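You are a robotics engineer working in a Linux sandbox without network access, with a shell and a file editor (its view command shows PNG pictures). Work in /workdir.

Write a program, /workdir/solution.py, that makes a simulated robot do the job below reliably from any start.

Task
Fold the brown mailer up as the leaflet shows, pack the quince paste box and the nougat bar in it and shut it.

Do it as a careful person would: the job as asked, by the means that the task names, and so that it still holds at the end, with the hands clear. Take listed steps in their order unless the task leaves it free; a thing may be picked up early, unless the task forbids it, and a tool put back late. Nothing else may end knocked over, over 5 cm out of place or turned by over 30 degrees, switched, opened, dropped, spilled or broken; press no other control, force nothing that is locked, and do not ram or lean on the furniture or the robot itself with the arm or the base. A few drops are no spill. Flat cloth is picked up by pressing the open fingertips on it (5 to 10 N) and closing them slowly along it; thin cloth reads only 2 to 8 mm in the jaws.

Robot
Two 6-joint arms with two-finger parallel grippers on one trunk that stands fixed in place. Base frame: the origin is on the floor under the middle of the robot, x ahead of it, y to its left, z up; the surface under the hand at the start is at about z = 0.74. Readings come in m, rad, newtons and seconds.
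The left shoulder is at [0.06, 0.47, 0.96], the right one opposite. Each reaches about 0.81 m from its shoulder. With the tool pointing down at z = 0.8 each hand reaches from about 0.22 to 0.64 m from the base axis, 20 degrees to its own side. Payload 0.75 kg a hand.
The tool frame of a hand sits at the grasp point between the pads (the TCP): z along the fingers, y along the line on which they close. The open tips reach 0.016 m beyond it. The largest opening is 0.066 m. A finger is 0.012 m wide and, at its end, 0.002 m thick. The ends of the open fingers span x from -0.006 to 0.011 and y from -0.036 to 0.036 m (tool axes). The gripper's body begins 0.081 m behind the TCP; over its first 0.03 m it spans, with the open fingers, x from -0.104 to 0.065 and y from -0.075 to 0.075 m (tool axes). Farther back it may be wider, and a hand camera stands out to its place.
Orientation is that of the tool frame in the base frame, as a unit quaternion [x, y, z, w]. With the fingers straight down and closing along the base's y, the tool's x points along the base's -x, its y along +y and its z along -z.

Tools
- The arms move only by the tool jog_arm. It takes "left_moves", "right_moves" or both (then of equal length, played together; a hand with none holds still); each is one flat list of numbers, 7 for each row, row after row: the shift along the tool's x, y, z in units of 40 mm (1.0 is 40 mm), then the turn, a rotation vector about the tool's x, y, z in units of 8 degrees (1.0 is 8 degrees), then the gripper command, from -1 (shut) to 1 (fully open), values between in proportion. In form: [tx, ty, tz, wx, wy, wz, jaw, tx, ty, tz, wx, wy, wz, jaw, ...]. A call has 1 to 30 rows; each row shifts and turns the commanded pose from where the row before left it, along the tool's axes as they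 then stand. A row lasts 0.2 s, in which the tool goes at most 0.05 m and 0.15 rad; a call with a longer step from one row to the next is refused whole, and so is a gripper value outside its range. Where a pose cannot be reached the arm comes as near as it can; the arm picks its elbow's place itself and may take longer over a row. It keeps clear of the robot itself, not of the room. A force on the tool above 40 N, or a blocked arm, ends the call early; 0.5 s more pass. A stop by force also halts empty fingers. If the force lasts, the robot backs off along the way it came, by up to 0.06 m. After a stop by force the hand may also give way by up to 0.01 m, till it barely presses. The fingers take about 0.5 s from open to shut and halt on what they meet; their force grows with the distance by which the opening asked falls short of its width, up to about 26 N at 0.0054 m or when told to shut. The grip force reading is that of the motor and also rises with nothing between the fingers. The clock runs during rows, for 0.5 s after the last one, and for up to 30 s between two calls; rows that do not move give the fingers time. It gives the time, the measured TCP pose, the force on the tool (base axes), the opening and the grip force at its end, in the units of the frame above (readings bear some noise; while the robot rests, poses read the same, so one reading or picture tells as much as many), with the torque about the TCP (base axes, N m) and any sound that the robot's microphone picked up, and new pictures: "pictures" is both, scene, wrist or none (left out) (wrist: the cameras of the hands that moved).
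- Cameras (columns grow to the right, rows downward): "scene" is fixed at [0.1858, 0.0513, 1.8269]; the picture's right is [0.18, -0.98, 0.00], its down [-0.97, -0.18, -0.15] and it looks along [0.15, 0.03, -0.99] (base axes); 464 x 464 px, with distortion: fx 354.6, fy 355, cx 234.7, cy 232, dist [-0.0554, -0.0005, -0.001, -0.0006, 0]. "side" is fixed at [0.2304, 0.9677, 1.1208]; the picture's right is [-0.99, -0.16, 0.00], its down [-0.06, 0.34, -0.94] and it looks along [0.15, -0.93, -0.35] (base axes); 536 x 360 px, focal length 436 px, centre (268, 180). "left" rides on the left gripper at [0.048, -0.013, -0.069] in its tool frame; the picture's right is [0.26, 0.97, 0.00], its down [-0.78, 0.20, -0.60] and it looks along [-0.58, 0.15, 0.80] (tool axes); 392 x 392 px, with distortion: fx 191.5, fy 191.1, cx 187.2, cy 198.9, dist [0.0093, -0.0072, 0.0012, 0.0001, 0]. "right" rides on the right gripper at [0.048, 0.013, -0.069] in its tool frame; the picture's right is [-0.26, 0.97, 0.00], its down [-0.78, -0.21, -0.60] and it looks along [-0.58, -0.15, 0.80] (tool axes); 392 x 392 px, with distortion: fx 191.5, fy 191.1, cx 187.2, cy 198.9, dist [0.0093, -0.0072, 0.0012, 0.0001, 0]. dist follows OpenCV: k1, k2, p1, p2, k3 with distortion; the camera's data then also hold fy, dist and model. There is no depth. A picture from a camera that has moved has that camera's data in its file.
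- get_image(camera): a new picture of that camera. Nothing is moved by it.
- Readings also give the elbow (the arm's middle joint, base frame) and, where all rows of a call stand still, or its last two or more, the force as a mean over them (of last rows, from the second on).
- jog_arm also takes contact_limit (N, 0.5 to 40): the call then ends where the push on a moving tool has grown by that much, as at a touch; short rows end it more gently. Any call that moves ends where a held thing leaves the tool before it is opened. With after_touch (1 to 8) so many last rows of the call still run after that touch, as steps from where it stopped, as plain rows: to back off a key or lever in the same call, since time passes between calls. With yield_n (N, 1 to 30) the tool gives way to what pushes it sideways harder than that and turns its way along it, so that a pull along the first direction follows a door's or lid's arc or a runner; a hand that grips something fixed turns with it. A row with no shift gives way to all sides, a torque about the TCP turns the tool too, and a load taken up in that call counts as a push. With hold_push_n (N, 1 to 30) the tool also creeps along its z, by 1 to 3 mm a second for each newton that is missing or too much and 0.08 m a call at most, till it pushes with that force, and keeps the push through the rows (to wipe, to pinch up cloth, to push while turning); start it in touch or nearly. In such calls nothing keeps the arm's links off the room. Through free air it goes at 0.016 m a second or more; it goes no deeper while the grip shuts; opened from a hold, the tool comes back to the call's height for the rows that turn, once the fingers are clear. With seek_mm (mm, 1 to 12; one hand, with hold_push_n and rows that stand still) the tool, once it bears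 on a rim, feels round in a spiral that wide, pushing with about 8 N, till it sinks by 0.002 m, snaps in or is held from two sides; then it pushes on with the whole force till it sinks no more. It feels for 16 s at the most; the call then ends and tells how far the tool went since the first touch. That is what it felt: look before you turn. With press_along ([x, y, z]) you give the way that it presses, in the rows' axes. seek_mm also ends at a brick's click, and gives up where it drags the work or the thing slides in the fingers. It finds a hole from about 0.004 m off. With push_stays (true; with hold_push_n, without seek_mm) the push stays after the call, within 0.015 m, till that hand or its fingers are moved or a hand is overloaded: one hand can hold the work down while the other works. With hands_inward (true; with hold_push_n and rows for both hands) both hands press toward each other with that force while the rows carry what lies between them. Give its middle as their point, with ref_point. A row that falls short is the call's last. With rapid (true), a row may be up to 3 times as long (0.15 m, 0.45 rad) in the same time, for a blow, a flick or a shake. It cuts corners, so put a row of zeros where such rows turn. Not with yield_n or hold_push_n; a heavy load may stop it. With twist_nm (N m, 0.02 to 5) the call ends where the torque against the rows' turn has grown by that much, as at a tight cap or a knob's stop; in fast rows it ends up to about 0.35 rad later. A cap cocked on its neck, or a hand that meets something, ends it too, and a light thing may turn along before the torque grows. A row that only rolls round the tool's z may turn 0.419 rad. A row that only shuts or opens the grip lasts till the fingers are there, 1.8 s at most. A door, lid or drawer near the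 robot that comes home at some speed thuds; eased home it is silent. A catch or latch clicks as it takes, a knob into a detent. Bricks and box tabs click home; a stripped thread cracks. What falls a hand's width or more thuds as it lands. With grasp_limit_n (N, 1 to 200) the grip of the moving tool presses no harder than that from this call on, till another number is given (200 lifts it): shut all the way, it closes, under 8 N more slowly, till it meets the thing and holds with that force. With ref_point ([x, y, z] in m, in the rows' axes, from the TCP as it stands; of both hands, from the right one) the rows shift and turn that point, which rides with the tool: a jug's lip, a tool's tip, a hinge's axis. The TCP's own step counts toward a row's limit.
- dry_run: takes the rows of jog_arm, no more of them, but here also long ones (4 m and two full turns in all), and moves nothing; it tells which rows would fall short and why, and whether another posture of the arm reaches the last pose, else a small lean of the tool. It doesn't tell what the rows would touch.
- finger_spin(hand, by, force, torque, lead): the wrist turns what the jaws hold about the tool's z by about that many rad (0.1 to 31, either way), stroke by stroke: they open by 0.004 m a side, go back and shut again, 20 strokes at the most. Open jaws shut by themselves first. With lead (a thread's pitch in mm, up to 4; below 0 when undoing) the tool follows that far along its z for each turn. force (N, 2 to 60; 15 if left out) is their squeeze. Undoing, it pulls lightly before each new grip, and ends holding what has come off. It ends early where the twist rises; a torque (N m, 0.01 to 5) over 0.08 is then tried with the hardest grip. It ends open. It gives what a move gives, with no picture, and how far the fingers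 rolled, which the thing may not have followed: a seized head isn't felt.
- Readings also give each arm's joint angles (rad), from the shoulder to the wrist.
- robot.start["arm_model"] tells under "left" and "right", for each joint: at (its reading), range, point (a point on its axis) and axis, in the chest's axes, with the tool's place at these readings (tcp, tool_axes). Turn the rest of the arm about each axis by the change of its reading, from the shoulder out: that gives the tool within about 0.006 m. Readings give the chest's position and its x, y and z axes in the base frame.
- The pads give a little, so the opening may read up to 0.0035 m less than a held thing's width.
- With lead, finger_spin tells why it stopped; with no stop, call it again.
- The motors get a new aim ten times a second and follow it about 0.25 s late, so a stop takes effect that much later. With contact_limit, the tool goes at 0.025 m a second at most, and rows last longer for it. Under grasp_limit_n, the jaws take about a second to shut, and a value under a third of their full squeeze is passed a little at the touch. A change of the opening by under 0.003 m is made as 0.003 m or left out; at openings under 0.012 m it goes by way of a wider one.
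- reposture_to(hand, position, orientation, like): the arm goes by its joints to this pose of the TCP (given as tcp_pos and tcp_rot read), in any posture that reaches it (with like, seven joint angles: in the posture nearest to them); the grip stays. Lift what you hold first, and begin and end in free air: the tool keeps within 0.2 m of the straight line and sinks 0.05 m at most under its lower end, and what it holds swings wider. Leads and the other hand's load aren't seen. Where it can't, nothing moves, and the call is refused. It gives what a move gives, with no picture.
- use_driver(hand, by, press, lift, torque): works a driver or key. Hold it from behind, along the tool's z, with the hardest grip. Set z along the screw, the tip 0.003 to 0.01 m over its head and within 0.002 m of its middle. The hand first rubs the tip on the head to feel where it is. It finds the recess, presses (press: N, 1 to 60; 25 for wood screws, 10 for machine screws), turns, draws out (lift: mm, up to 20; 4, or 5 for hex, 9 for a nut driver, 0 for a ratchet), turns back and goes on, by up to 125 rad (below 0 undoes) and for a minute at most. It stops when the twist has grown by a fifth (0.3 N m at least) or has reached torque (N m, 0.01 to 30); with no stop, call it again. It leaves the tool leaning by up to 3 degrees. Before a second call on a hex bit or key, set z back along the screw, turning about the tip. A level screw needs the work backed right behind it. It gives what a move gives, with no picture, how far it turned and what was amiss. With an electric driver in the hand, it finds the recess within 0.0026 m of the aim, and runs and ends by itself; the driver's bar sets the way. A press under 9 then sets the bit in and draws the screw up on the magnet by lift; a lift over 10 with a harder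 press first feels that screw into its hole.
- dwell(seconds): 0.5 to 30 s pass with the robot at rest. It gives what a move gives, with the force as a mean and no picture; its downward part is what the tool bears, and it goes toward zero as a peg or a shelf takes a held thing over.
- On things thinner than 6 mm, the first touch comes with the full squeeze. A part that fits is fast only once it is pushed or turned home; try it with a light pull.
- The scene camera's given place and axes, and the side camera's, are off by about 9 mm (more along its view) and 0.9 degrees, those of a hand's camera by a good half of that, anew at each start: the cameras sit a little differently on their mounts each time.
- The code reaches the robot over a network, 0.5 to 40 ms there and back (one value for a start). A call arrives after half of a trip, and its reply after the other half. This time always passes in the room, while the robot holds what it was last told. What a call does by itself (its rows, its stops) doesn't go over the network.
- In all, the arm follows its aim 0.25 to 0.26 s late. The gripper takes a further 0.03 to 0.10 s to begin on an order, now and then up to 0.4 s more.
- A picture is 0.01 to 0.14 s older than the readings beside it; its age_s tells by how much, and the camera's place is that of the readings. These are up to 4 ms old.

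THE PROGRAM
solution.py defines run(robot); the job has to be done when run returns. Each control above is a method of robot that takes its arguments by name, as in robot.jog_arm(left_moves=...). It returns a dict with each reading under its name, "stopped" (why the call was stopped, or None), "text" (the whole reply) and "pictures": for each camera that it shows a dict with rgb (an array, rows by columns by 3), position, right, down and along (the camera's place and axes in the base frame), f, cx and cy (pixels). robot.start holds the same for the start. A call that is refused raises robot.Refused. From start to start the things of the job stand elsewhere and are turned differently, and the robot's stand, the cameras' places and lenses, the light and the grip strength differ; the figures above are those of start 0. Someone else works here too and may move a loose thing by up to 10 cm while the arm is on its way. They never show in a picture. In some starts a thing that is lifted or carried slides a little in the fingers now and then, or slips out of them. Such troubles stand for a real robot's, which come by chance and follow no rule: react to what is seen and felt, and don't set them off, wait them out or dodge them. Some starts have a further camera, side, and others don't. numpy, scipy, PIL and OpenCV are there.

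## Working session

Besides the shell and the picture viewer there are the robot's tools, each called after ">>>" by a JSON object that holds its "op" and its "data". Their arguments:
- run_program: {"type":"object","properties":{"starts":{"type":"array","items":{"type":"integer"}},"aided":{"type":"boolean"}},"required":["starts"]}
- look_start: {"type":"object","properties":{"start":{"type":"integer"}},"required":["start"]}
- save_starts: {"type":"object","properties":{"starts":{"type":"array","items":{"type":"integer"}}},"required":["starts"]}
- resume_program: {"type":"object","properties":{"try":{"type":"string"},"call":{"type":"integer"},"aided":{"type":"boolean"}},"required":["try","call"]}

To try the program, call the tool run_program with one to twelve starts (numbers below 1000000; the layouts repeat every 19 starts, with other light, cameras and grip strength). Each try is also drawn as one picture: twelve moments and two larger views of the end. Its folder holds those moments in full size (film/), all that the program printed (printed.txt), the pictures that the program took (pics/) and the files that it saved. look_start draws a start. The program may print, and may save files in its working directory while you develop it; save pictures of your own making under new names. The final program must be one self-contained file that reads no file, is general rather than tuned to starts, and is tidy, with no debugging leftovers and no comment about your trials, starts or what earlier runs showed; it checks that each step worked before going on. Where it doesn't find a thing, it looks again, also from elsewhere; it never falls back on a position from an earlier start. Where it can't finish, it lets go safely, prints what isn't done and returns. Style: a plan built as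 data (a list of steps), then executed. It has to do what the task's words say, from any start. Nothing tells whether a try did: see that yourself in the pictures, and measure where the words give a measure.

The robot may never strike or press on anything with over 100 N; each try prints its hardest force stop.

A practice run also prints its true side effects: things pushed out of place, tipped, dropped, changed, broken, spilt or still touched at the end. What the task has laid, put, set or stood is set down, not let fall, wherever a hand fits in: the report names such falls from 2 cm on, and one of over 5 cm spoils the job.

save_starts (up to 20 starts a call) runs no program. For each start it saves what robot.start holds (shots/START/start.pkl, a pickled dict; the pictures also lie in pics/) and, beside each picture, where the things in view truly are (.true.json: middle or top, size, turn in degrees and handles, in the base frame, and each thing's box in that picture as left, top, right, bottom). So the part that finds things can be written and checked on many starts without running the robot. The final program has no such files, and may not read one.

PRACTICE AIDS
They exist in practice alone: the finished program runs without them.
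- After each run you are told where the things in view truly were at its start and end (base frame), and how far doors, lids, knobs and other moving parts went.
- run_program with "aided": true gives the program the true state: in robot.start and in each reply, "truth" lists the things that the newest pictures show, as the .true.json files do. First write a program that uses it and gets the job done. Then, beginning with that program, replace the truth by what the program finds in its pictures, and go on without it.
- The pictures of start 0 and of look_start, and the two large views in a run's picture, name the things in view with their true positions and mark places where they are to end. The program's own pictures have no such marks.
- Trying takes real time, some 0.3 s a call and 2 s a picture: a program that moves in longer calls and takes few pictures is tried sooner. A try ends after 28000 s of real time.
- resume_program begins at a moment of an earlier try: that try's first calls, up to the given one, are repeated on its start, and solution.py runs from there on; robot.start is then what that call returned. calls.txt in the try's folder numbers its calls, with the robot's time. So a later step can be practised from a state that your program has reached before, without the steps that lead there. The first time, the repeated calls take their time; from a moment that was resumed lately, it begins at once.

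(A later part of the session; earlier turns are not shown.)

>>> {"op": "run_program", "data": {"starts": [1,14], "aided": true}}

```text
start 1: the program ran to its end; ended at 442 s after 241 calls; force stops 4, the hardest at 49 N; side effects: none; picture: runs/045_start1/film.png
truly, at the start (base frame, m): brown mailer middle [0.346, 0.109, 0.741], turned -89.0 degrees; quince paste box middle [0.408, -0.261, 0.749], turned 19.0 degrees; brown mailer inside top [0.35, 0.109, 0.743], turned -89.0 degrees; nougat bar middle [0.426, 0.564, 0.749], turned -78.0 degrees; brown mailer right outer wall middle [0.347, -0.016, 0.741], turned to -0.0 degrees (shut 90.0, open 0.0); brown mailer right wall top middle [0.348, -0.051, 0.741], turned to 0.0 degrees (shut 90.0, open 0.0); brown mailer right inner wall middle [0.348, -0.085, 0.741], turned to 0.0 degrees (shut 90.0, open 0.0); brown mailer right back ear middle [0.434, -0.005, 0.741], turned to 0.0 degrees (shut 90.0, open 0.0); brown mailer right front ear middle [0.261, -0.007, 0.741], turned to -0.0 degrees (shut 90.0, open 0.0); brown mailer left inner wall middle [0.343, 0.303, 0.741], turned to 0.0 degrees (shut 90.0, open 0.0); brown mailer back wall middle [0.434, 0.11, 0.741], turned to -0.0 degrees (shut 90.0, open 0.0); brown mailer front wall middle [0.258, 0.108, 0.741], turned to 0.0 degrees (shut 90.0, open 0.0); brown mailer left wall top middle [0.344, 0.269, 0.741], turned to 0.0 degrees (shut 90.0, open 0.0); brown mailer right lid wing middle [0.522, 0.006, 0.741], turned to 0.0 degrees (shut 90.0, open 0.0); brown mailer left outer wall middle [0.344, 0.234, 0.741], turned to -0.0 degrees (shut 90.0, open 0.0); brown mailer left back ear middle [0.431, 0.225, 0.741], turned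 to 0.0 degrees (shut 90.0, open 0.0)
truly, at the end (base frame, m): brown mailer middle [0.383, 0.048, 0.741], turned -87.0 degrees; quince paste box middle [0.409, -0.32, 0.749], turned 19.0 degrees; brown mailer inside top [0.387, 0.048, 0.743], turned -87.0 degrees; nougat bar middle [0.426, 0.564, 0.749], turned -78.0 degrees; brown mailer left lid wing middle [0.519, 0.161, 0.823], turned to 10.9 degrees (shut 90.0, open 0.0); brown mailer right lid wing middle [0.534, -0.048, 0.82], turned to 0.4 degrees (shut 90.0, open 0.0); brown mailer right inner wall middle [0.395, -0.146, 0.742], turned to -0.0 degrees (shut 90.0, open 0.0); brown mailer left back ear middle [0.455, 0.167, 0.762], turned to 0.1 degrees (shut 90.0, open 0.0); brown mailer left inner wall middle [0.372, 0.242, 0.742], turned to 0.0 degrees (shut 90.0, open 0.0); brown mailer right back ear middle [0.469, -0.062, 0.762], turned to 0.3 degrees (shut 90.0, open 0.0); brown mailer right wall top middle [0.393, -0.112, 0.742], turned to -0.1 degrees (shut 90.0, open 0.0); brown mailer left wall top middle [0.374, 0.208, 0.742], turned to 0.0 degrees (shut 90.0, open 0.0); brown mailer right outer wall middle [0.39, -0.077, 0.742], turned to 0.1 degrees (shut 90.0, open 0.0); brown mailer left outer wall middle [0.376, 0.173, 0.742], turned to 0.1 degrees (shut 90.0, open 0.0); brown mailer right front ear middle [0.324, -0.069, 0.771], turned to -19.8 degrees (shut 90.0, open 0.0); brown mailer left front ear middle [0.311, 0.157, 0.771], turned to -19.8 degrees (shut 90.0, open 0.0)
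truly, parts that move: brown mailer right outer wall turns from 90 (shut) to 0 (open) degrees: -0 at the start, -0 to 0.1 on the way, 0.1 at the end; brown mailer right wall top turns from 90 (shut) to 0 (open) degrees: 0 at the start, -0.2 to 0 on the way, -0.1 at the end; brown mailer right inner wall turns from 90 (shut) to 0 (open) degrees: 0 at the start, 0 to 0 on the way, -0 at the end; brown mailer right back ear turns from 90 (shut) to 0 (open) degrees: 0 at the start, 0 to 0.3 on the way, 0.3 at the end; brown mailer right front ear turns from 90 (shut) to 0 (open) degrees: -0 at the start, -40.4 to -0 on the way, -19.8 at the end; brown mailer left inner wall turns from 90 (shut) to 0 (open) degrees: 0 at the start, 0 to 0 on the way, 0 at the end; brown mailer back wall turns from 90 (shut) to 0 (open) degrees: -0 at the start, -0.1 to 91.2 on the way, 41.6 at the end; brown mailer front wall turns from 90 (shut) to 0 (open) degrees: 0 at the start, 0 to 149.9 on the way, 89 at the end
fold the back wall up: the right hand cannot reach its place
fold the back wall up: the right hand cannot reach its place
fold the back wall up: the right hand cannot reach its place
fold the back wall up: the right hand cannot reach its place
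Not done: fold the back wall up; fold the ears in; fold the ears in; set the walls upright; raise a side wall; roll a side wall in; raise a side wall; roll a side wall in; fold a wing in; fold a wing in; slide the mailer to the middle; pack the quince paste box; pack the nougat bar; fold the tuck flap; shut the lid

start 14: the program ran to its end; ended at 467 s after 191 calls; force stops 0; side effects: none; picture: runs/045_start14/film.png
truly, at the start (base frame, m): brown mailer middle [0.298, -0.08, 0.741], turned -90.0 degrees; quince paste box middle [0.308, -0.459, 0.749], turned 47.0 degrees; brown mailer inside top [0.302, -0.08, 0.743], turned -90.0 degrees; nougat bar middle [0.355, 0.318, 0.749], turned 179.0 degrees; brown mailer left back ear middle [0.385, 0.035, 0.741], turned to 0.0 degrees (shut 90.0, open 0.0); brown mailer left outer wall middle [0.298, 0.045, 0.741], turned to -0.0 degrees (shut 90.0, open 0.0); brown mailer left wall top middle [0.298, 0.08, 0.741], turned to 0.0 degrees (shut 90.0, open 0.0); brown mailer left inner wall middle [0.298, 0.114, 0.741], turned to 0.0 degrees (shut 90.0, open 0.0); brown mailer back wall middle [0.386, -0.08, 0.741], turned to -0.0 degrees (shut 90.0, open 0.0); brown mailer left lid wing middle [0.473, 0.025, 0.741], turned to 0.0 degrees (shut 90.0, open 0.0); brown mailer left front ear middle [0.211, 0.035, 0.741], turned to -0.0 degrees (shut 90.0, open 0.0); brown mailer lid middle [0.472, -0.08, 0.741], turned to -0.0 degrees (shut 90.0, open 0.0); brown mailer front wall middle [0.21, -0.08, 0.741], turned to 0.0 degrees (shut 90.0, open 0.0); brown mailer right back ear middle [0.385, -0.195, 0.741], turned to 0.0 degrees (shut 90.0, open 0.0); brown mailer tuck flap middle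 [0.555, -0.08, 0.741], turned to -0.0 degrees (shut 90.0, open 0.0); brown mailer right outer wall middle [0.298, -0.205, 0.741], turned to -0.0 degrees (shut 90.0, open 0.0)
truly, at the end (base frame, m): brown mailer middle [0.298, -0.08, 0.741], turned -90.0 degrees; quince paste box middle [0.308, -0.459, 0.749], turned 47.0 degrees; brown mailer inside top [0.302, -0.08, 0.743], turned -90.0 degrees; nougat bar middle [0.355, 0.318, 0.749], turned 179.0 degrees; brown mailer right lid wing middle [0.473, -0.185, 0.741], turned to 0.0 degrees (shut 90.0, open 0.0); brown mailer left lid wing middle [0.473, 0.025, 0.741], turned to 0.0 degrees (shut 90.0, open 0.0); brown mailer right back ear middle [0.385, -0.195, 0.741], turned to 0.0 degrees (shut 90.0, open 0.0); brown mailer left back ear middle [0.385, 0.035, 0.741], turned to 0.0 degrees (shut 90.0, open 0.0); brown mailer lid middle [0.472, -0.08, 0.741], turned to -0.0 degrees (shut 90.0, open 0.0); brown mailer back wall middle [0.386, -0.08, 0.741], turned to -0.0 degrees (shut 90.0, open 0.0); brown mailer tuck flap middle [0.555, -0.08, 0.741], turned to -0.0 degrees (shut 90.0, open 0.0); brown mailer left wall top middle [0.298, 0.08, 0.741], turned to 0.0 degrees (shut 90.0, open 0.0); brown mailer left outer wall middle [0.298, 0.045, 0.741], turned to -0.0 degrees (shut 90.0, open 0.0); brown mailer left inner wall middle [0.298, 0.114, 0.741], turned to 0.0 degrees (shut 90.0, open 0.0); brown mailer right outer wall middle [0.298, -0.205, 0.741], turned to -0.0 degrees (shut 90.0, open 0.0); brown mailer right wall top middle [0.298, -0.24, 0.741], turned to 0.0 degrees (shut 90.0, open 0.0)
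truly, parts that move: brown mailer left back ear turns from 90 (shut) to 0 (open) degrees: 0 at the start, 0 to 0 on the way, 0 at the end; brown mailer left outer wall turns from 90 (shut) to 0 (open) degrees: -0 at the start, -0 to -0 on the way, -0 at the end; brown mailer left wall top turns from 90 (shut) to 0 (open) degrees: 0 at the start, 0 to 0 on the way, 0 at the end; brown mailer left inner wall turns from 90 (shut) to 0 (open) degrees: 0 at the start, 0 to 0 on the way, 0 at the end; brown mailer back wall turns from 90 (shut) to 0 (open) degrees: -0 at the start, -0 to -0 on the way, -0 at the end; brown mailer left lid wing turns from 90 (shut) to 0 (open) degrees: 0 at the start, 0 to 0 on the way, 0 at the end; brown mailer left front ear turns from 90 (shut) to 0 (open) degrees: -0 at the start, -0 to -0 on the way, -0 at the end; brown mailer lid turns from 90 (shut) to 0 (open) degrees: -0 at the start, -0 to -0 on the way, -0 at the end
find the flat mailer: the cameras did not agree on where the blank lies
find the flat mailer: the cameras did not agree on where the blank lies
find the flat mailer: the cameras did not agree on where the blank lies
find the flat mailer: the cameras did not agree on where the blank lies
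Not done: find the flat mailer; make room on the right; make room on the left; slide the mailer within reach; raise a wing; lift the back wall; slide the mailer to its place; raise the front wall; fold the front wall up; fold the back wall up; fold the ears in; fold the ears in; set the walls upright; raise a side wall; roll a side wall in; raise a side wall; roll a side wall in; fold a wing in; fold a wing in; slide the mailer to the middle; pack the quince paste box; pack the nougat bar; fold the tuck flap; shut the lid
```

```bash
cd /workdir && grep -A2 CAL runs/045_start14/out.txt | head -6; head -12 runs/045_start14/out.txt | cut -c1-150; echo; grep -vE " rep " runs/045_start1/out.txt | sed -n '1,150p' | cut -c1-170
```

```text
CAL [303.3 -79.   -0.1] true [298. -80.   0.] misses [1.4 1.2 1.  2.  0.8 1.2 0.9 1.  0.5 1.3 1.  1.  0.6 1.  1.7]
   left 5 [ 1.1  1.3 -1.7 -0.6  0.2  0.1 -0.4  0.1  0.6  1.1 -1.7 -0.9 -0.2 -0.6 -0.3 -0.3 -1.2  0.1]
   right 10 [ 0.4 -0.8 -0.9 -0.2  0.8  0.4 -0.4 -0.4  0.2  1.3 -0.5  0.9  0.   0.4 -0.3  0.1  0.6 -0.1]
--
CAL [303.1 -78.3  -0.1] true [298. -80.   0.] misses [1.  1.1 1.2 2.3 1.1 1.7 1.2 0.9 0.7 1.5 1.3 1.1 0.8 1.3 1.5]
   left 5 [ 1.1  1.3 -1.7 -0.6  0.2  0.1 -0.4  0.   0.7  1.  -1.7 -0.9 -0.2 -0.7 -0.4 -0.6 -1.2  0.1]
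STEP 0 find the flat mailer call 0 t=0
  1 1s rep L[18,18,227] e[-0.1,0.3,0.1] F7 w66 dP[-32, -100, 0] | 
  2 2s rep R[100,-369,304] e[-0.0,0.8,0.1] F2 w66 dP[-32, -100, 0] | 
  3 6s jog L[51,213,215] e[1.2,-1.5,-0.4] F7 w66 R[51,-215,214] e[1.1,-0.5,-0.8] F2 w66 dP[-32, -100, 0] | 
  4 7s rep L[51,215,215] e[1.3,-0.2,0.4] F7 w66 dP[-32, -100, 0] | 
  5 8s rep R[51,-215,214] e[0.8,-0.4,-1.3] F3 w66 dP[-32, -100, 0] | 
  9 15s jog L[89,170,89] e[-1.3,-0.3,-0.5] F13 w66 R[89,-169,89] e[-1.3,1.1,-0.6] F8 w66 dP[-32, -35, 0] | 
  12 23s jog L[50,240,151] e[70.1,-10.2,10.9] F6 w66 R[50,-241,150] e[69.7,9.3,10.5] F6 w66 dP[-32, -35, 0] | 
  13 26s jog L[-18,252,140] e[1.7,2.3,0.4] F7 w66 R[-21,-250,140] e[-0.5,0.4,0.2] F6 w66 dP[-32, -35, 0] | 
  16 34s jog L[20,197,138] e[49.6,67.4,18.4] F6 w66 R[50,-241,152] e[80.4,-110.7,32.2] F3 w66 dP[-32, -35, 0] | 
  17 39s jog L[-28,129,121] e[1.8,-1.3,1.0] F5 w66 R[-29,-130,121] e[0.7,0.1,0.6] F4 w66 dP[-32, -35, 0] | 
  20 45s jog L[112,212,92] e[2.4,2.0,1.6] F9 w66 R[110,-211,91] e[0.5,-1.3,0.7] F7 w66 dP[-32, -35, 0] | 

STEP 0 find the flat mailer call 0 t=0
  3 6s jog L[50,214,214] e[-0.4,-0.8,-1.2] F3 w66 R[50,-215,215] e[0.3,0.2,0.2] F7 w66 dP[16, 89, 1] | 
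  9 14s jog L[89,172,90] e[-1.1,2.5,-0.4] F9 w66 R[87,-172,89] e[-3.1,-1.6,-1.0] F13 w66 dP[16, 59, 1] | 
  12 22s jog L[49,240,149] e[68.9,-10.2,9.0] F6 w66 R[51,-240,149] e[70.9,10.1,9.0] F7 w66 dP[16, 59, 1] | 
  13 24s jog L[-22,250,138] e[-1.8,0.1,-1.6] F5 w66 R[-20,-250,139] e[-0.0,0.3,-1.5] F6 w66 dP[16, 59, 1] | 
  16 33s jog L[50,240,149] e[79.9,110.3,29.5] F7 w66 R[34,-219,143] e[64.3,-88.7,23.5] F6 w66 dP[16, 59, 1] | 
  17 37s jog L[-32,130,119] e[-1.8,-0.1,-1.4] F5 w66 R[-30,-130,119] e[-0.4,-0.1,-1.0] F5 w66 dP[16, 59, 1] | 
  20 44s jog L[109,211,88] e[-1.2,1.3,-1.5] F7 w66 R[110,-208,91] e[0.4,2.5,0.7] F9 w66 dP[16, 59, 1] | 
  23 51s jog L[101,150,100] e[0.5,0.3,-0.2] F6 w66 R[98,-152,98] e[-1.7,-2.2,-1.9] F6 w66 dP[16, 59, 1] | 
  26 60s jog L[62,215,139] e[-37.6,75.2,39.0] F6 w66 R[69,-200,130] e[-30.7,-60.4,30.3] F6 w66 dP[16, 59, 1] | 
  27 61s jog L[100,139,101] e[-0.4,-0.8,0.9] F7 w66 R[99,-140,100] e[-0.5,-0.4,-0.0] F8 w66 dP[16, 59, 1] | 
  30 70s jog L[-31,75,120] e[-1.0,-0.4,0.2] F6 w66 R[-30,-74,120] e[-0.3,1.2,0.5] F8 w66 dP[16, 59, 1] | 
  33 78s jog L[-2,242,131] e[-2.2,2.0,1.2] F5 w66 R[-1,-239,130] e[-1.1,0.6,0.1] F7 w66 dP[16, 59, 1] | 
  36 87s jog L[49,239,150] e[39.3,119.0,69.8] F6 w66 R[50,-240,152] e[40.2,-119.6,71.5] F8 w66 dP[16, 59, 1] | 
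  37 91s jog L[9,122,81] e[-1.3,1.8,0.7] F5 w66 R[13,-120,79] e[3.1,0.2,-1.2] F6 w66 dP[16, 59, 1] | 
  40 100s jog L[118,92,70] e[-2.4,1.8,-0.2] F8 w66 R[110,-110,80] e[-9.5,-20.3,10.1] F10 w66 dP[16, 59, 1] | 
  41 101s jog L[118,92,70] e[-2.2,1.6,-0.1] F7 w66 R[119,-92,70] e[-1.0,-1.7,-0.1] F11 w66 dP[16, 59, 1] | 
CAL [346.9 107.1   0.6] true [346. 109.   1.] misses [0.9 1.1 1.7 0.8 1.5 1.1 1.5 1.3 1.9 1.3 0.7 1.3 1.2 1.2 1.4 1.7]
   left 7 [-0.   0.1  0.1 -1.4  0.  -0.3  0.5  0.6 -0.5 -1.7  0.2  0.9  0.  -1.1 -0.4  0.1 -0.9 -0.2]
   right 9 [ 0.7 -0.4 -1.1  0.  -0.1  0.6  0.7  0.  -0.  -3.   0.   1.5 -0.1  1.1 -0.2 -0.6 -0.3  0.2]
  44 112s jog L[57,183,189] e[7.4,-31.5,-26.4] F7 w66 R[56,-207,197] e[5.5,8.4,-17.7] F9 w66 | 
  45 114s jog L[50,216,216] e[0.1,0.9,1.1] F6 w66 R[49,-216,215] e[-0.8,-0.6,0.4] F9 w66 | 
  49 116s jog L[49,216,216] e[-0.9,1.1,0.8] F6 w66 R[49,-216,216] e[-0.9,-0.8,0.7] F3 w66 | 
TRUE [346. 109.   1.] 
STEP 1 make room on the right call 54 t=118
  55 121s jog R[15,-442,201] e[-0.9,-1.2,1.1] F6 w66 | 
GOOD qui (array([ 408., -261.,  749.]), 19.0) None
  57 122s jog R[54,-430,200] e[-0.4,1.4,-0.1] F6 w66 | 
GOOD qui (array([ 408., -261.,  749.]), 19.0) None
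  59 124s jog R[58,-371,139] e[2.3,-0.3,-0.2] F7 w66 | 
GOOD qui (array([ 408., -261.,  749.]), 19.0) None
  61 125s jog R[55,-371,58] e[-0.3,0.3,-1.3] F3 w66 | 
GOOD qui (array([ 408., -261.,  749.]), 19.0) None
  63 126s jog R[55,-370,53] e[-0.7,1.0,-1.4] F1 w66 | 
  64 127s jog R[54,-371,8] e[-1.7,-0.1,-1.1] F3 w66 | 
  65 130s jog R[54,-372,6] e[-2.0,-1.0,-3.2] F8 w46 | 
  66 131s jog R[53,-427,9] e[-1.1,-0.5,-0.8] F2 w46 | 
  67 133s jog R[53,-428,8] e[-1.6,-1.2,-1.9] F3 w66 | 
  68 135s jog R[57,-428,110] e[2.1,-1.6,-0.3] F4 w66 | 
  69 136s jog R[55,-484,202] e[1.9,2.7,2.3] F4 w66 | 
GOOD qui (array([ 409., -320.,  749.]), 19.0) None
  71 141s jog L[47,216,217] e[-2.9,0.7,1.8] F3 w66 R[50,-215,215] e[0.3,-0.2,-0.2] F7 w66 | 
TRUE [346. 109.   1.] 
STEP 2 make room on the left call 76 t=142
  77 145s jog L[31,440,197] e[-0.4,0.1,-2.5] F5 w66 | 
GOOD nou (array([426., 564., 749.]), -78.0) None
  79 148s jog L[49,216,215] e[-1.1,0.6,0.2] F6 w66 R[51,-213,216] e[1.2,1.6,0.7] F3 w66 | 
TRUE [346. 109.   1.] 
STEP 3 slide the mailer within reach call 84 t=150
  85 153s jog L[-6,4,149] e[-0.9,-0.9,-0.7] F8 w66 | 
  86 154s jog L[-6,5,12] e[-1.4,0.0,0.1] F3 w66 | 
  87 156s jog L[-7,6,3] e[-2.0,0.8,0.5] F20 w66 | 
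  88 158s jog L[-35,-57,2] e[-1.4,1.8,0.2] F18 w66 dP[-22, -56, 2] | 
  89 161s jog L[-2,5,153] e[2.8,-0.4,1.1] F3 w66 dP[6, 8, 3] | 
  90 164s jog L[51,216,215] e[1.2,0.8,0.0] F8 w66 R[48,-216,214] e[-2.1,-1.1,-1.2] F6 w66 dP[6, 8, 3] | 
TRUE [324.  53.   3.] 
STEP 4 raise a wing call 95 t=165
  96 168s jog R[173,-55,153] e[-2.1,-0.1,0.1] F13 w66 | 
  97 170s jog R[174,-54,13] e[-0.8,0.6,-1.7] F7 w66 | 
  98 171s jog R[176,-53,6] e[0.6,1.6,1.1] F28 w66 | 
  99 176s jog L[181,112,153] e[-0.8,0.8,0.0] F9 w66 | 
  100 177s jog L[179,110,16] e[-2.6,0.7,0.7] F3 w66 | 
  101 180s jog L[182,102,3] e[0.3,1.3,0.8] F22 w66 | 
  102 184s jog L[183,93,33] e[1.0,1.3,0.6] F14 w66 | wL=34
  103 186s jog L[183,114,30] e[0.5,-0.9,1.0] F9 w66 | wL=12
  104 187s jog L[182,116,152] e[0.5,1.7,3.3] F4 w66 | 
  105 189s jog R[172,-56,155] e[-3.3,-0.6,0.5] F3 w66 | 
  106 193s jog L[51,215,213] e[1.0,0.5,-1.7] F6 w66 R[48,-215,217] e[-1.9,-0.0,2.5] F6 w66 | 
TRUE [324.  53.   2.] wL=12
STEP 5 lift the back wall call 111 t=195
  112 197s jog R[175,-54,153] e[0.2,0.6,0.4] F13 w66 | 
  113 199s jog R[174,-54,15] e[-0.6,1.0,0.3] F3 w66 | 
  114 200s jog R[175,-54,6] e[0.4,1.5,1.1] F26 w66 | 
  115 203s jog L[183,125,142] e[1.1,-0.2,-0.6] F7 w66 | 
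  116 206s jog L[181,120,27] e[-1.0,-0.8,-0.8] F6 w66 | 
  117 211s jog L[183,88,19] e[1.5,2.5,-0.5] F7 w23 | wL=47
  118 213s jog L[182,94,11] e[0.1,2.0,-2.1] F6 w2 | 
  119 214s jog R[175,-54,50] e[-0.2,0.8,5.2] F11 w66 | 
  120 218s jog R[-15,-31,60] e[-0.3,-0.9,-0.0] F10 w66 | 
  121 219s jog R[-14,-17,40] e[1.1,-2.3,0.1] F11 w66 | 
  122 220s jog R[-14,-16,10] e[1.4,-0.9,-1.7] F3 w66 | 
  123 221s jog R[-14,-16,2] e[0.7,-0.9,0.4] F36 w66 | 
  124 227s jog L[58,98,126] e[6.0,1.3,1.3] F11 w2 | B=90 wL=1 L=-4
  125 235s dwe dP[-2, 1, 2] | 
  126 238s jog L[133,99,99] e[-0.2,1.8,-1.8] F6 w2 | B=52 L=-2
  127 240s jog L[134,179,101] e[1.0,-0.7,-0.2] F7 w33 | B=46 wL=10
  128 242s jog R[-15,-16,154] e[0.2,-0.6,2.3] F4 w66 | 
  129 246s jog L[51,216,216] e[0.8,0.9,1.1] F6 w66 R[50,-213,217] e[0.2,2.0,1.6] F7 w66 | 
TRUE [323.  53.   3.] B=46 L=-2 wL=10
STEP 6 slide the mailer to its place call 134 t=248
  135 251s jog L[-6,5,149] e[-0.5,0.1,-0.8] F8 w66 | 
  136 253s jog L[-7,3,11] e[-2.3,-1.8,-0.8] F1 w66 | 
  137 254s jog L[-8,4,2] e[-2.6,-0.7,0.2] F23 w66 | 
  138 257s jog L[50,-8,2] e[0.6,2.6,0.2] F19 w66 dP[57, -8, 1] | B=42
  139 259s jog L[-3,6,151] e[1.5,1.0,-1.2] F4 w66 dP[2, 5, 4] | 
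  140 262s jog L[50,215,215] e[0.2,-0.1,0.1] F7 w66 R[52,-216,214] e[2.5,-1.2,-0.5] F7 w66 dP[2, 5, 4] | 
TRUE [380.  45.   4.] B=42 wL=11
STEP 7 raise the front wall call 145 t=264
  146 270s jog R[32,-64,151] e[2.0,-5.6,0.6] F9 w0 | 
  147 271s jog R[30,-58,149] e[0.5,0.4,-1.2] F9 w0 | 
  148 273s jog R[29,-57,10] e[-1.0,1.4,-1.8] F2 w0 | 
  149 274s jog R[30,-56,6] e[0.1,2.0,3.5] F36 w0 dP[2, 1, 0] | 
  150 277s jog L[-97,-27,151] e[-1.6,1.2,-1.8] F8 w66 | 
  151 279s jog L[-92,-28,15] e[1.2,0.5,0.1] F2 w66 | 
  152 282s jog L[-83,-28,2] e[0.6,0.4,-0.3] F22 w66 | 
  153 286s jog L[-49,-25,51] e[12.1,3.5,0.5] F7 w66 dP[2, 1, 0] | F=64
  154 288s jog L[-94,-28,41] e[0.8,-0.3,1.4] F9 w66 dP[2, 1, 0] | F=30
  155 289s jog L[-97,-27,162] e[-1.7,0.9,2.4] F3 w66 | 
  156 292s jog R[31,-58,153] e[1.5,-0.0,0.8] F4 w0 dP[2, 0, 0] | 
  157 298s jog L[49,216,214] e[-0.8,1.2,-1.3] F5 w66 R[50,-205,213] e[-0.2,9.8,-2.3] F8 w66 dP[2, 0, 0] | 
  158 299s jog L[49,216,214] e[-0.9,1.3,-1.3] F5 w66 R[50,-215,216] e[0.3,0.2,0.6] F8 w66 dP[2, 0, 0] | 
TRUE [382.  45.   4.] F=30 B=42 wL=11
STEP 8 fold the front wall up call 163 t=300
  164 307s jog R[32,-68,153] e[1.8,-9.7,2.8] F9 w0 | 
  165 308s jog R[31,-57,149] e[0.8,0.6,-0.7] F8 w0 | 
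  166 309s jog R[29,-58,9] e[-0.8,-0.0,-3.2] F3 w0 | 
  167 311s jog R[31,-56,6] e[1.1,2.4,3.6] F34 w0 dP[1, 3, 0] | 
  168 313s jog L[-98,37,155] e[-0.6,0.7,0.7] F6 w66 dP[1, 3, 0] | 
  169 316s jog L[-90,35,12] e[1.0,-1.5,0.1] F4 w66 dP[1, 3, 0] | 
  170 322s jog L[3,37,39] e[2.1,0.5,5.8] F16 w33 dP[1, 3, 0] | feR=-15 F=143 feL=-15
  171 323s jog L[4,37,37] e[3.9,0.5,3.5] F18 w33 dP[1, 3, 0] | feR=-24 F=146 feL=-24
  172 335s dwe dP[1, 3, -1] | feR=-40 F=150 feL=-40
  173 339s jog L[-44,36,160] e[0.3,-0.8,2.8] F3 w66 dP[1, 3, -1] | feR=-20 F=89 feL=-20
  174 341s jog R[29,-59,152] e[-0.5,-1.4,0.2] F4 w0 dP[1, 3, -1] | 
  175 348s jog L[49,217,215] e[-1.3,1.8,0.3] F4 w66 R[49,-205,211] e[-0.8,9.9,-3.5] F8 w66 dP[1, 3, -1] | 
  176 349s jog L[49,217,215] e[-1.3,1.8,0.3] F4 w66 R[51,-213,216] e[1.3,1.5,1.1] F7 w66 dP[1, 3, -1] | 
TRUE [383.  48.   3.] F=89 B=42 feL=-20 wL=11 feR=-20
STEP 9 fold the back wall up call 181 t=350
  182 354s jog L[-12,5,149] e[-1.8,0.0,-0.9] F8 w66 | 
  183 355s jog L[-10,3,13] e[0.5,-1.6,0.5] F2 w66 | 
  184 357s jog L[-10,4,2] e[0.0,-0.5,0.0] F34 w66 | 
  185 360s jog R[152,-190,90] e[0.9,0.5,1.2] F1 w66 | 
PRINT fold the back wall up: the right hand cannot reach its place
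  186 361s jog L[-10,4,3] e[0.2,0.2,-119.5] F6 w66 STOP stopped in row 3 (left hand): the force on the tool passed its limit at 49 N (the readings | 
  187 364s jog L[-10,5,119] e[0.7,0.3,-3.5] F4 w66 | 
  188 364s jog L[-10,5,187] e[0.5,0.4,-3.4] F4 w66 | 
  189 367s jog R[152,-308,88] e[-0.1,0.8,-2.9] F7 w66 | 
  190 368s jog R[150,-309,187] e[-1.9,-0.1,-3.3] F9 w66 | 
  191 372s jog L[50,216,211] e[-0.1,1.2,-4.2] F8 w66 R[50,-216,213] e[-0.3,-1.0,-2.4] F8 w66 | 
TRUE [383.  48.   3.] F=89 B=42 feL=-20 wL=11 feR=-20
  197 376s jog L[-10,5,150] e[0.4,0.3,0.1] F9 w66 | 
  198 378s jog L[-9,6,11] e[0.6,0.8,-0.8] F3 w66 | 
  199 380s jog L[-9,6,2] e[0.5,1.3,0.3] F27 w66 | 
  200 383s jog R[152,-190,88] e[1.2,-0.2,-1.5] F9 w66 | 
PRINT fold the back wall up: the right hand cannot reach its place
  201 384s jog L[-10,6,3] e[0.2,0.1,-119.7] F6 w66 STOP stopped in row 3 (left hand): the force on the tool passed its limit at 46 N (the readings | 
  202 386s jog L[-11,8,118] e[-0.6,2.2,-4.1] F3 w66 | 
  203 387s jog L[-11,7,185] e[-0.6,1.2,-4.7] F4 w66 | 
  204 390s jog R[152,-310,84] e[-0.2,-0.3,-3.2] F8 w66 | 
  205 391s jog R[152,-311,186] e[0.1,-0.5,-4.2] F9 w66 | 
```

```bash
cd /workdir; ls; wc -l src/*.py; cat mk.sh; cat src/p1.py
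```

```text
S.npy
__pycache__
cal7.pkl
cal9.pkl
ctl.py
deck.py
design.py
errm.py
errm2.py
errm3.py
fake.py
fits.pkl
flat.py
fr.py
fr2.py
fr3.py
geo.py
kin.py
lib.py
mk.sh
mkcal.py
mont.py
mv.py
o.sh
pics
reach.py
refine.py
runs
shots
solution.py
src
st.py
start0
t1.py
t2.py
tv1.py
up.py
v
vis.py
  103 src/dev.py
  277 src/p1.py
  248 src/p2.py
    8 src/p3.py
  530 src/p4.py
  231 src/p5.py
 1397 total
# mk.sh "OPT dict args"  -> dev build;  mk.sh final -> clean build
if [ "$1" = final ]; then cat src/p[1-5].py > solution.py; else
(cat src/p[1-5].py src/dev.py; echo "OPT = dict(track=1, goods=1, truth=0, anchor=1); OPT.update($1)") > solution.py; fi
python -m py_compile solution.py
"""Fold the brown mailer, pack the quince paste box and the nougat bar in it and shut it.

The job is the list PLAN at the end of this file. Each step has an action and a test. After every
action the cameras measure the mailer's place and the angles of its creases, and the step is
repeated if its test fails.

Lengths are in mm, forces in N, joint angles in rad and all other angles in degrees. The mailer's
frame has its origin on the table under the middle of its floor, with x toward the lid. Actions
are written for the left side and mirrored for the right.
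"""
from collections import namedtuple

import cv2
import numpy as np
from scipy.ndimage import map_coordinates
from scipy.optimize import least_squares
from scipy.spatial.transform import Rotation


class Trouble(Exception):
    """An action could not be carried through."""


# ---------------------------------------------------------------------------------------------
# Geometry

X, Y, Z = np.eye(3)
NO_FORCE = np.zeros(3)
TABLE = 740.0

# A waypoint: the point between the fingertips, the tool's axes, the opening of the jaws (None
# keeps it) and the force that the fingertips are to exert.
Way = namedtuple('Way', 'point axes gap force', defaults=(None, NO_FORCE))


def vec(*values):
    return np.array(values, float)


def turn(axis, degrees):
    return cv2.Rodrigues(np.radians(degrees) * np.asarray(axis, float))[0]


def rotvec(matrix):
    return Rotation.from_matrix(matrix).as_rotvec()


def slope(direction, degrees):
    """The level unit vector `direction`, raised by an angle."""
    return direction * np.cos(np.radians(degrees)) + Z * np.sin(np.radians(degrees))


def lean(azimuth, tilt, roll):
    """Tool axes: fingers down, rolled about the vertical, then tilted to point toward azimuth."""
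    return turn(turn(Z, azimuth) @ -Y, tilt) @ turn(Z, roll) @ np.diag([-1.0, 1, -1])


def facing(outward, tilt, finger=1):
    """Tool axes that close along `outward`, tilted inward, with that finger on the outside."""
    z, y = -slope(outward, 90 - tilt), finger * slope(outward, -tilt)
    return np.c_[np.cross(y, z), y, z]


def by_finger(point, axes, finger, gap, force=NO_FORCE):
    """The waypoint that puts the tip of one finger (+1 or -1 along the tool's y) at a point."""
    return Way(point - axes[:, 1] * finger * gap / 2, axes, gap, force)


# ---------------------------------------------------------------------------------------------
# The arms

SIDES = {'left': 1, 'right': -1}
OPEN = 66.0


class Arm:
    """One arm: its kinematics, its measured errors, and the commands that offset its softness."""

    LIMITS = np.array([[-3.054, -1.815, 0.035, -3.054, -1.833, -3.054],
                       [3.054, 1.222, 3.107, 3.054, 2.199, 3.054]])
    UPPER, FORE, HAND = vec(59.55, 0, 300), 300.0, 199.7
    TIP = vec(3.5, 0, 13.7)
    STIFFNESS = vec(185, 280, 240, 100, 120, 60)
    SAG = np.radians([0, -0.181, -0.116, -0.5, -0.3, 0])
    FRICTION = np.radians([0.17, 0.45, 0.52, 0.22, 0.285, 0.22])
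    LOADED_FRICTION = np.radians([0, 0.103, 0, 0, 0, 0])
    # Spread of the errors: camera place and turn, joint offsets, base place and turn.
    ERROR_SPREAD = np.r_[[4] * 3, [0.01] * 3, [0.03] * 6, [6] * 3, [0.01] * 3]

    def __init__(self, name, reply):
        self.name, self.side = name, SIDES[name]
        self.shoulder = vec(60, 470 * self.side, 960)
        self.errors = np.zeros(18)
        self.read(reply)
        place, axes = camera_pose(reply['pictures'][name])
        _, _, tcp, tool = self.chain(self.joints)
        self.mount = (place - tcp) @ tool, tool.T @ axes
        self.gap = OPEN
        self.trend = np.zeros(6)
        self.stay()

    def read(self, reply):
        tcp = 1000 * np.array(reply[self.name + '_tcp_pos'])
        self.joints = self.inverse(tcp, Rotation.from_quat(reply[self.name + '_tcp_rot']).as_matrix())
        if self.joints is None:
            self.joints = np.delete(reply[self.name + '_joint angles'], 2)
        self.width = 1000 * reply[self.name + '_grip_width']

    def chain(self, q):
        """Points and axes of the joints, the TCP and the tool's axes at joint angles q."""
        spin, q = -self.side * Z, np.degrees(q)
        base = turn(spin, q[0])
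        upper = base @ turn(Y, q[1])
        fore = upper @ turn(Y, q[2])
        rolled = fore @ turn(spin, q[3])
        hand = rolled @ turn(Y, q[4])
        elbow = self.shoulder + upper @ self.UPPER
        wrist = elbow + fore[:, 2] * self.FORE
        points = np.repeat([self.shoulder, elbow, wrist], 2, axis=0)
        axes = np.array([spin, base[:, 1], base[:, 1], fore @ spin, rolled[:, 1], hand @ spin])
        return points, axes, wrist + hand[:, 2] * self.HAND, hand @ turn(spin, q[5])

    def inverse(self, tcp, tool):
        wrist = tcp - tool[:, 2] * self.HAND - self.shoulder
        a, b, d = np.linalg.norm(self.UPPER), self.FORE, np.linalg.norm(wrist)
        if d >= a + b:
            return None
        heading, tilt = np.arctan2(wrist[1], wrist[0]), np.arccos(wrist[2] / d)
        upper = tilt - np.arccos((a * a + d * d - b * b) / (2 * a * d)) - np.arcsin(self.UPPER[0] / a)
        fore = tilt + np.arccos((b * b + d * d - a * a) / (2 * b * d))
        rest = (turn(Z, np.degrees(heading)) @ turn(Y, np.degrees(fore))).T @ tool
        return vec(-self.side * heading, upper, fore - upper,
                   -self.side * np.arctan2(rest[1, 2], rest[0, 2]), np.arccos(np.clip(rest[2, 2], -1, 1)),
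                   -self.side * np.arctan2(rest[2, 1], -rest[2, 0]))

    def true_tool(self, q, errors):
        _, _, tcp, tool = self.chain(q + errors[6:12])
        foot, twist = self.shoulder - 160 * Z, cv2.Rodrigues(errors[15:])[0]
        return foot + twist @ (tcp - foot) + errors[12:15], twist @ tool

    def camera(self, q, errors):
        tcp, tool = self.true_tool(q, errors)
        return tcp + tool @ (self.mount[0] + errors[:3]), tool @ cv2.Rodrigues(errors[3:6])[0] @ self.mount[1]

    def fingertips(self, q):
        tcp, tool = self.true_tool(q, self.errors)
        return tcp + tool @ self.TIP, tool

    def solve(self, point, axes):
        """The joint readings at which the fingertips truly have this pose."""
        foot, twist = self.shoulder - 160 * Z, cv2.Rodrigues(self.errors[15:])[0]
        q = self.inverse(foot + (point - axes @ self.TIP - self.errors[12:15] - foot) @ twist, twist.T @ axes)
        if q is not None:
            q = q - self.errors[6:12]
            if (q > self.LIMITS[0] + 0.01).all() and (q < self.LIMITS[1] - 0.01).all():
                return q
        raise Trouble(f'the {self.name} hand cannot reach its place')

    def command_for(self, q, force, trend):
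        """The TCP command that holds joint angles q against weight, friction and a force."""
        points, axes, tcp, tool = self.chain(q)
        masses = ((7.84, points[0:4].mean(0), 2), (7.84, points[2:6].mean(0), 4),
                  (8.82, points[4] + tool @ vec(-10, 0, 90), 6))
        weight = np.zeros(6)
        for newtons, centre, joints in masses:
            weight[:joints] -= newtons * np.cross(axes, centre - points)[:joints, 2] / 1000
        load = np.cross(axes, tcp + tool @ self.TIP - points) @ force / 1000
        friction = trend * (self.FRICTION + self.LOADED_FRICTION * abs(weight))
        return self.chain(q + self.SAG * weight + friction + load / self.STIFFNESS)[2:]

    def stay(self):
        """Take the place where the arm has come to rest as its goal."""
        self.aim, self.force = self.joints, np.zeros(3)
        self.goal = self.fingertips(self.joints)
        self.command = self.command_for(self.joints, self.force, 0)

    def rows(self, ways, step, sweep):
        """Rows for jog_arm that lead through the waypoints, at most step and sweep per row."""
        plan, (point, axes), force, gap = [], self.goal, self.force, self.gap
        for way in ways:
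            shift, spin = way.point - point, rotvec(axes.T @ way.axes)
            count = max(1, int(np.ceil(max(np.linalg.norm(shift) / step,
                                           np.degrees(np.linalg.norm(spin)) / sweep) - 1e-6)))
            gap = gap if way.gap is None else way.gap
            for part in np.arange(1, count + 1) / count:
                q = self.solve(point + shift * part, axes @ cv2.Rodrigues(spin * part)[0])
                plan.append((q, force + (way.force - force) * part, gap))
            point, axes, force = way.point, way.axes, way.force
        self.goal, self.force, self.gap = (point, axes), force, gap
        rows = []
        for q, force, gap in plan:
            self.trend = np.clip(self.trend + np.degrees(q - self.aim) / 0.1, -1, 1)
            (start, tool), self.aim = self.command, q
            self.command = self.command_for(q, force, self.trend)
            shift, spin = self.command[0] - start, rotvec(tool.T @ self.command[1])
            count = max(1, int(np.ceil(max(np.linalg.norm(shift) / 49, np.linalg.norm(spin) / 0.148))))
            for _ in range(count):
                rows.append([*(shift @ tool / count / 40), *(np.degrees(spin) / count / 8), 2 * gap / OPEN - 1])
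                tool = tool @ cv2.Rodrigues(spin / count)[0]
        return rows

    def route(self, ways):
        """Waypoints in straight lines, with the wrist's joints turning evenly on the way."""
        route, point, start = [], self.goal[0], self.aim
        for way in ways:
            end = self.solve(way.point, way.axes)
            count = 1 + int(max(np.linalg.norm(way.point - point) / 34, abs(end - start).max() / 0.11))
            for part in np.arange(1, count + 1) / count:
                axes = self.fingertips(start + (end - start) * part)[1]
                route.append(way._replace(point=point + (way.point - point) * part, axes=axes))
            point, start = way.point, end
        return route


class Arms:
    """Both arms, moved through waypoints in the base frame."""

    def __init__(self, robot):
        self.robot = robot
        self.arm = {side: Arm(name, robot.start) for name, side in SIDES.items()}
        self.heard = ''

    def call(self, tool, **arguments):
        try:
            reply = getattr(self.robot, tool)(**arguments)
        except self.robot.Refused as refusal:
            raise Trouble(f'{tool} was refused: {refusal}') from None
        for arm in self.arm.values():
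            arm.read(reply)
        self.heard += str(reply.get('heard') or '')
        return reply

    def move(self, ways, step=30, sweep=7.5, resume=True, **options):
        """Lead each arm in `ways` through its waypoints. A held card that snaps away in the
        fingers ends the call; with resume, both arms then go on to their goals."""
        rows = {}
        try:
            for arm in ways:
                rows[arm] = arm.rows(ways[arm], step, sweep)
        except Trouble:
            self.stay()
            raise
        goals = {arm: [Way(*arm.goal, arm.gap, arm.force)] * 2 for arm in self.arm.values()}
        count = max(map(len, rows.values()))
        for arm in rows:
            rows[arm] += [[0] * 6 + rows[arm][-1][6:]] * (count - len(rows[arm]))
        for first in range(0, count, 30):
            moves = {arm.name + '_moves': np.ravel(rows[arm][first:first + 30]).tolist() for arm in rows}
            reply = self.call('jog_arm', pictures='none', **moves, **options)
            if reply['stopped'] or 'out of reach' in reply['text']:
                self.stay()
                if resume and 'held thing' in str(reply['stopped']):
                    return self.move(goals, step, sweep, resume=False)
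                raise Trouble(reply['stopped'] or 'a hand fell short of its place')

    def travel(self, ways):
        self.move({arm: arm.route(ways[arm]) for arm in ways}, step=45, sweep=10)

    def stay(self):
        for arm in self.arm.values():
            arm.stay()

    def settle(self, arm):
        """Send the command as a whole pose, so that the robot's and this program's agree."""
        tcp, tool = arm.command
        self.call('reposture_to', hand=arm.name, position=(tcp / 1000).tolist(),
                  orientation=Rotation.from_matrix(tool).as_quat().tolist(),
                  like=np.insert(arm.aim, 2, 0).tolist())

    def wait(self, seconds):
        self.call('dwell', seconds=seconds)

    def view(self, arm):
        picture = self.robot.get_image(camera=arm.name)['pictures'][arm.name]
        return View(picture, arm.camera(arm.joints, arm.errors))
```

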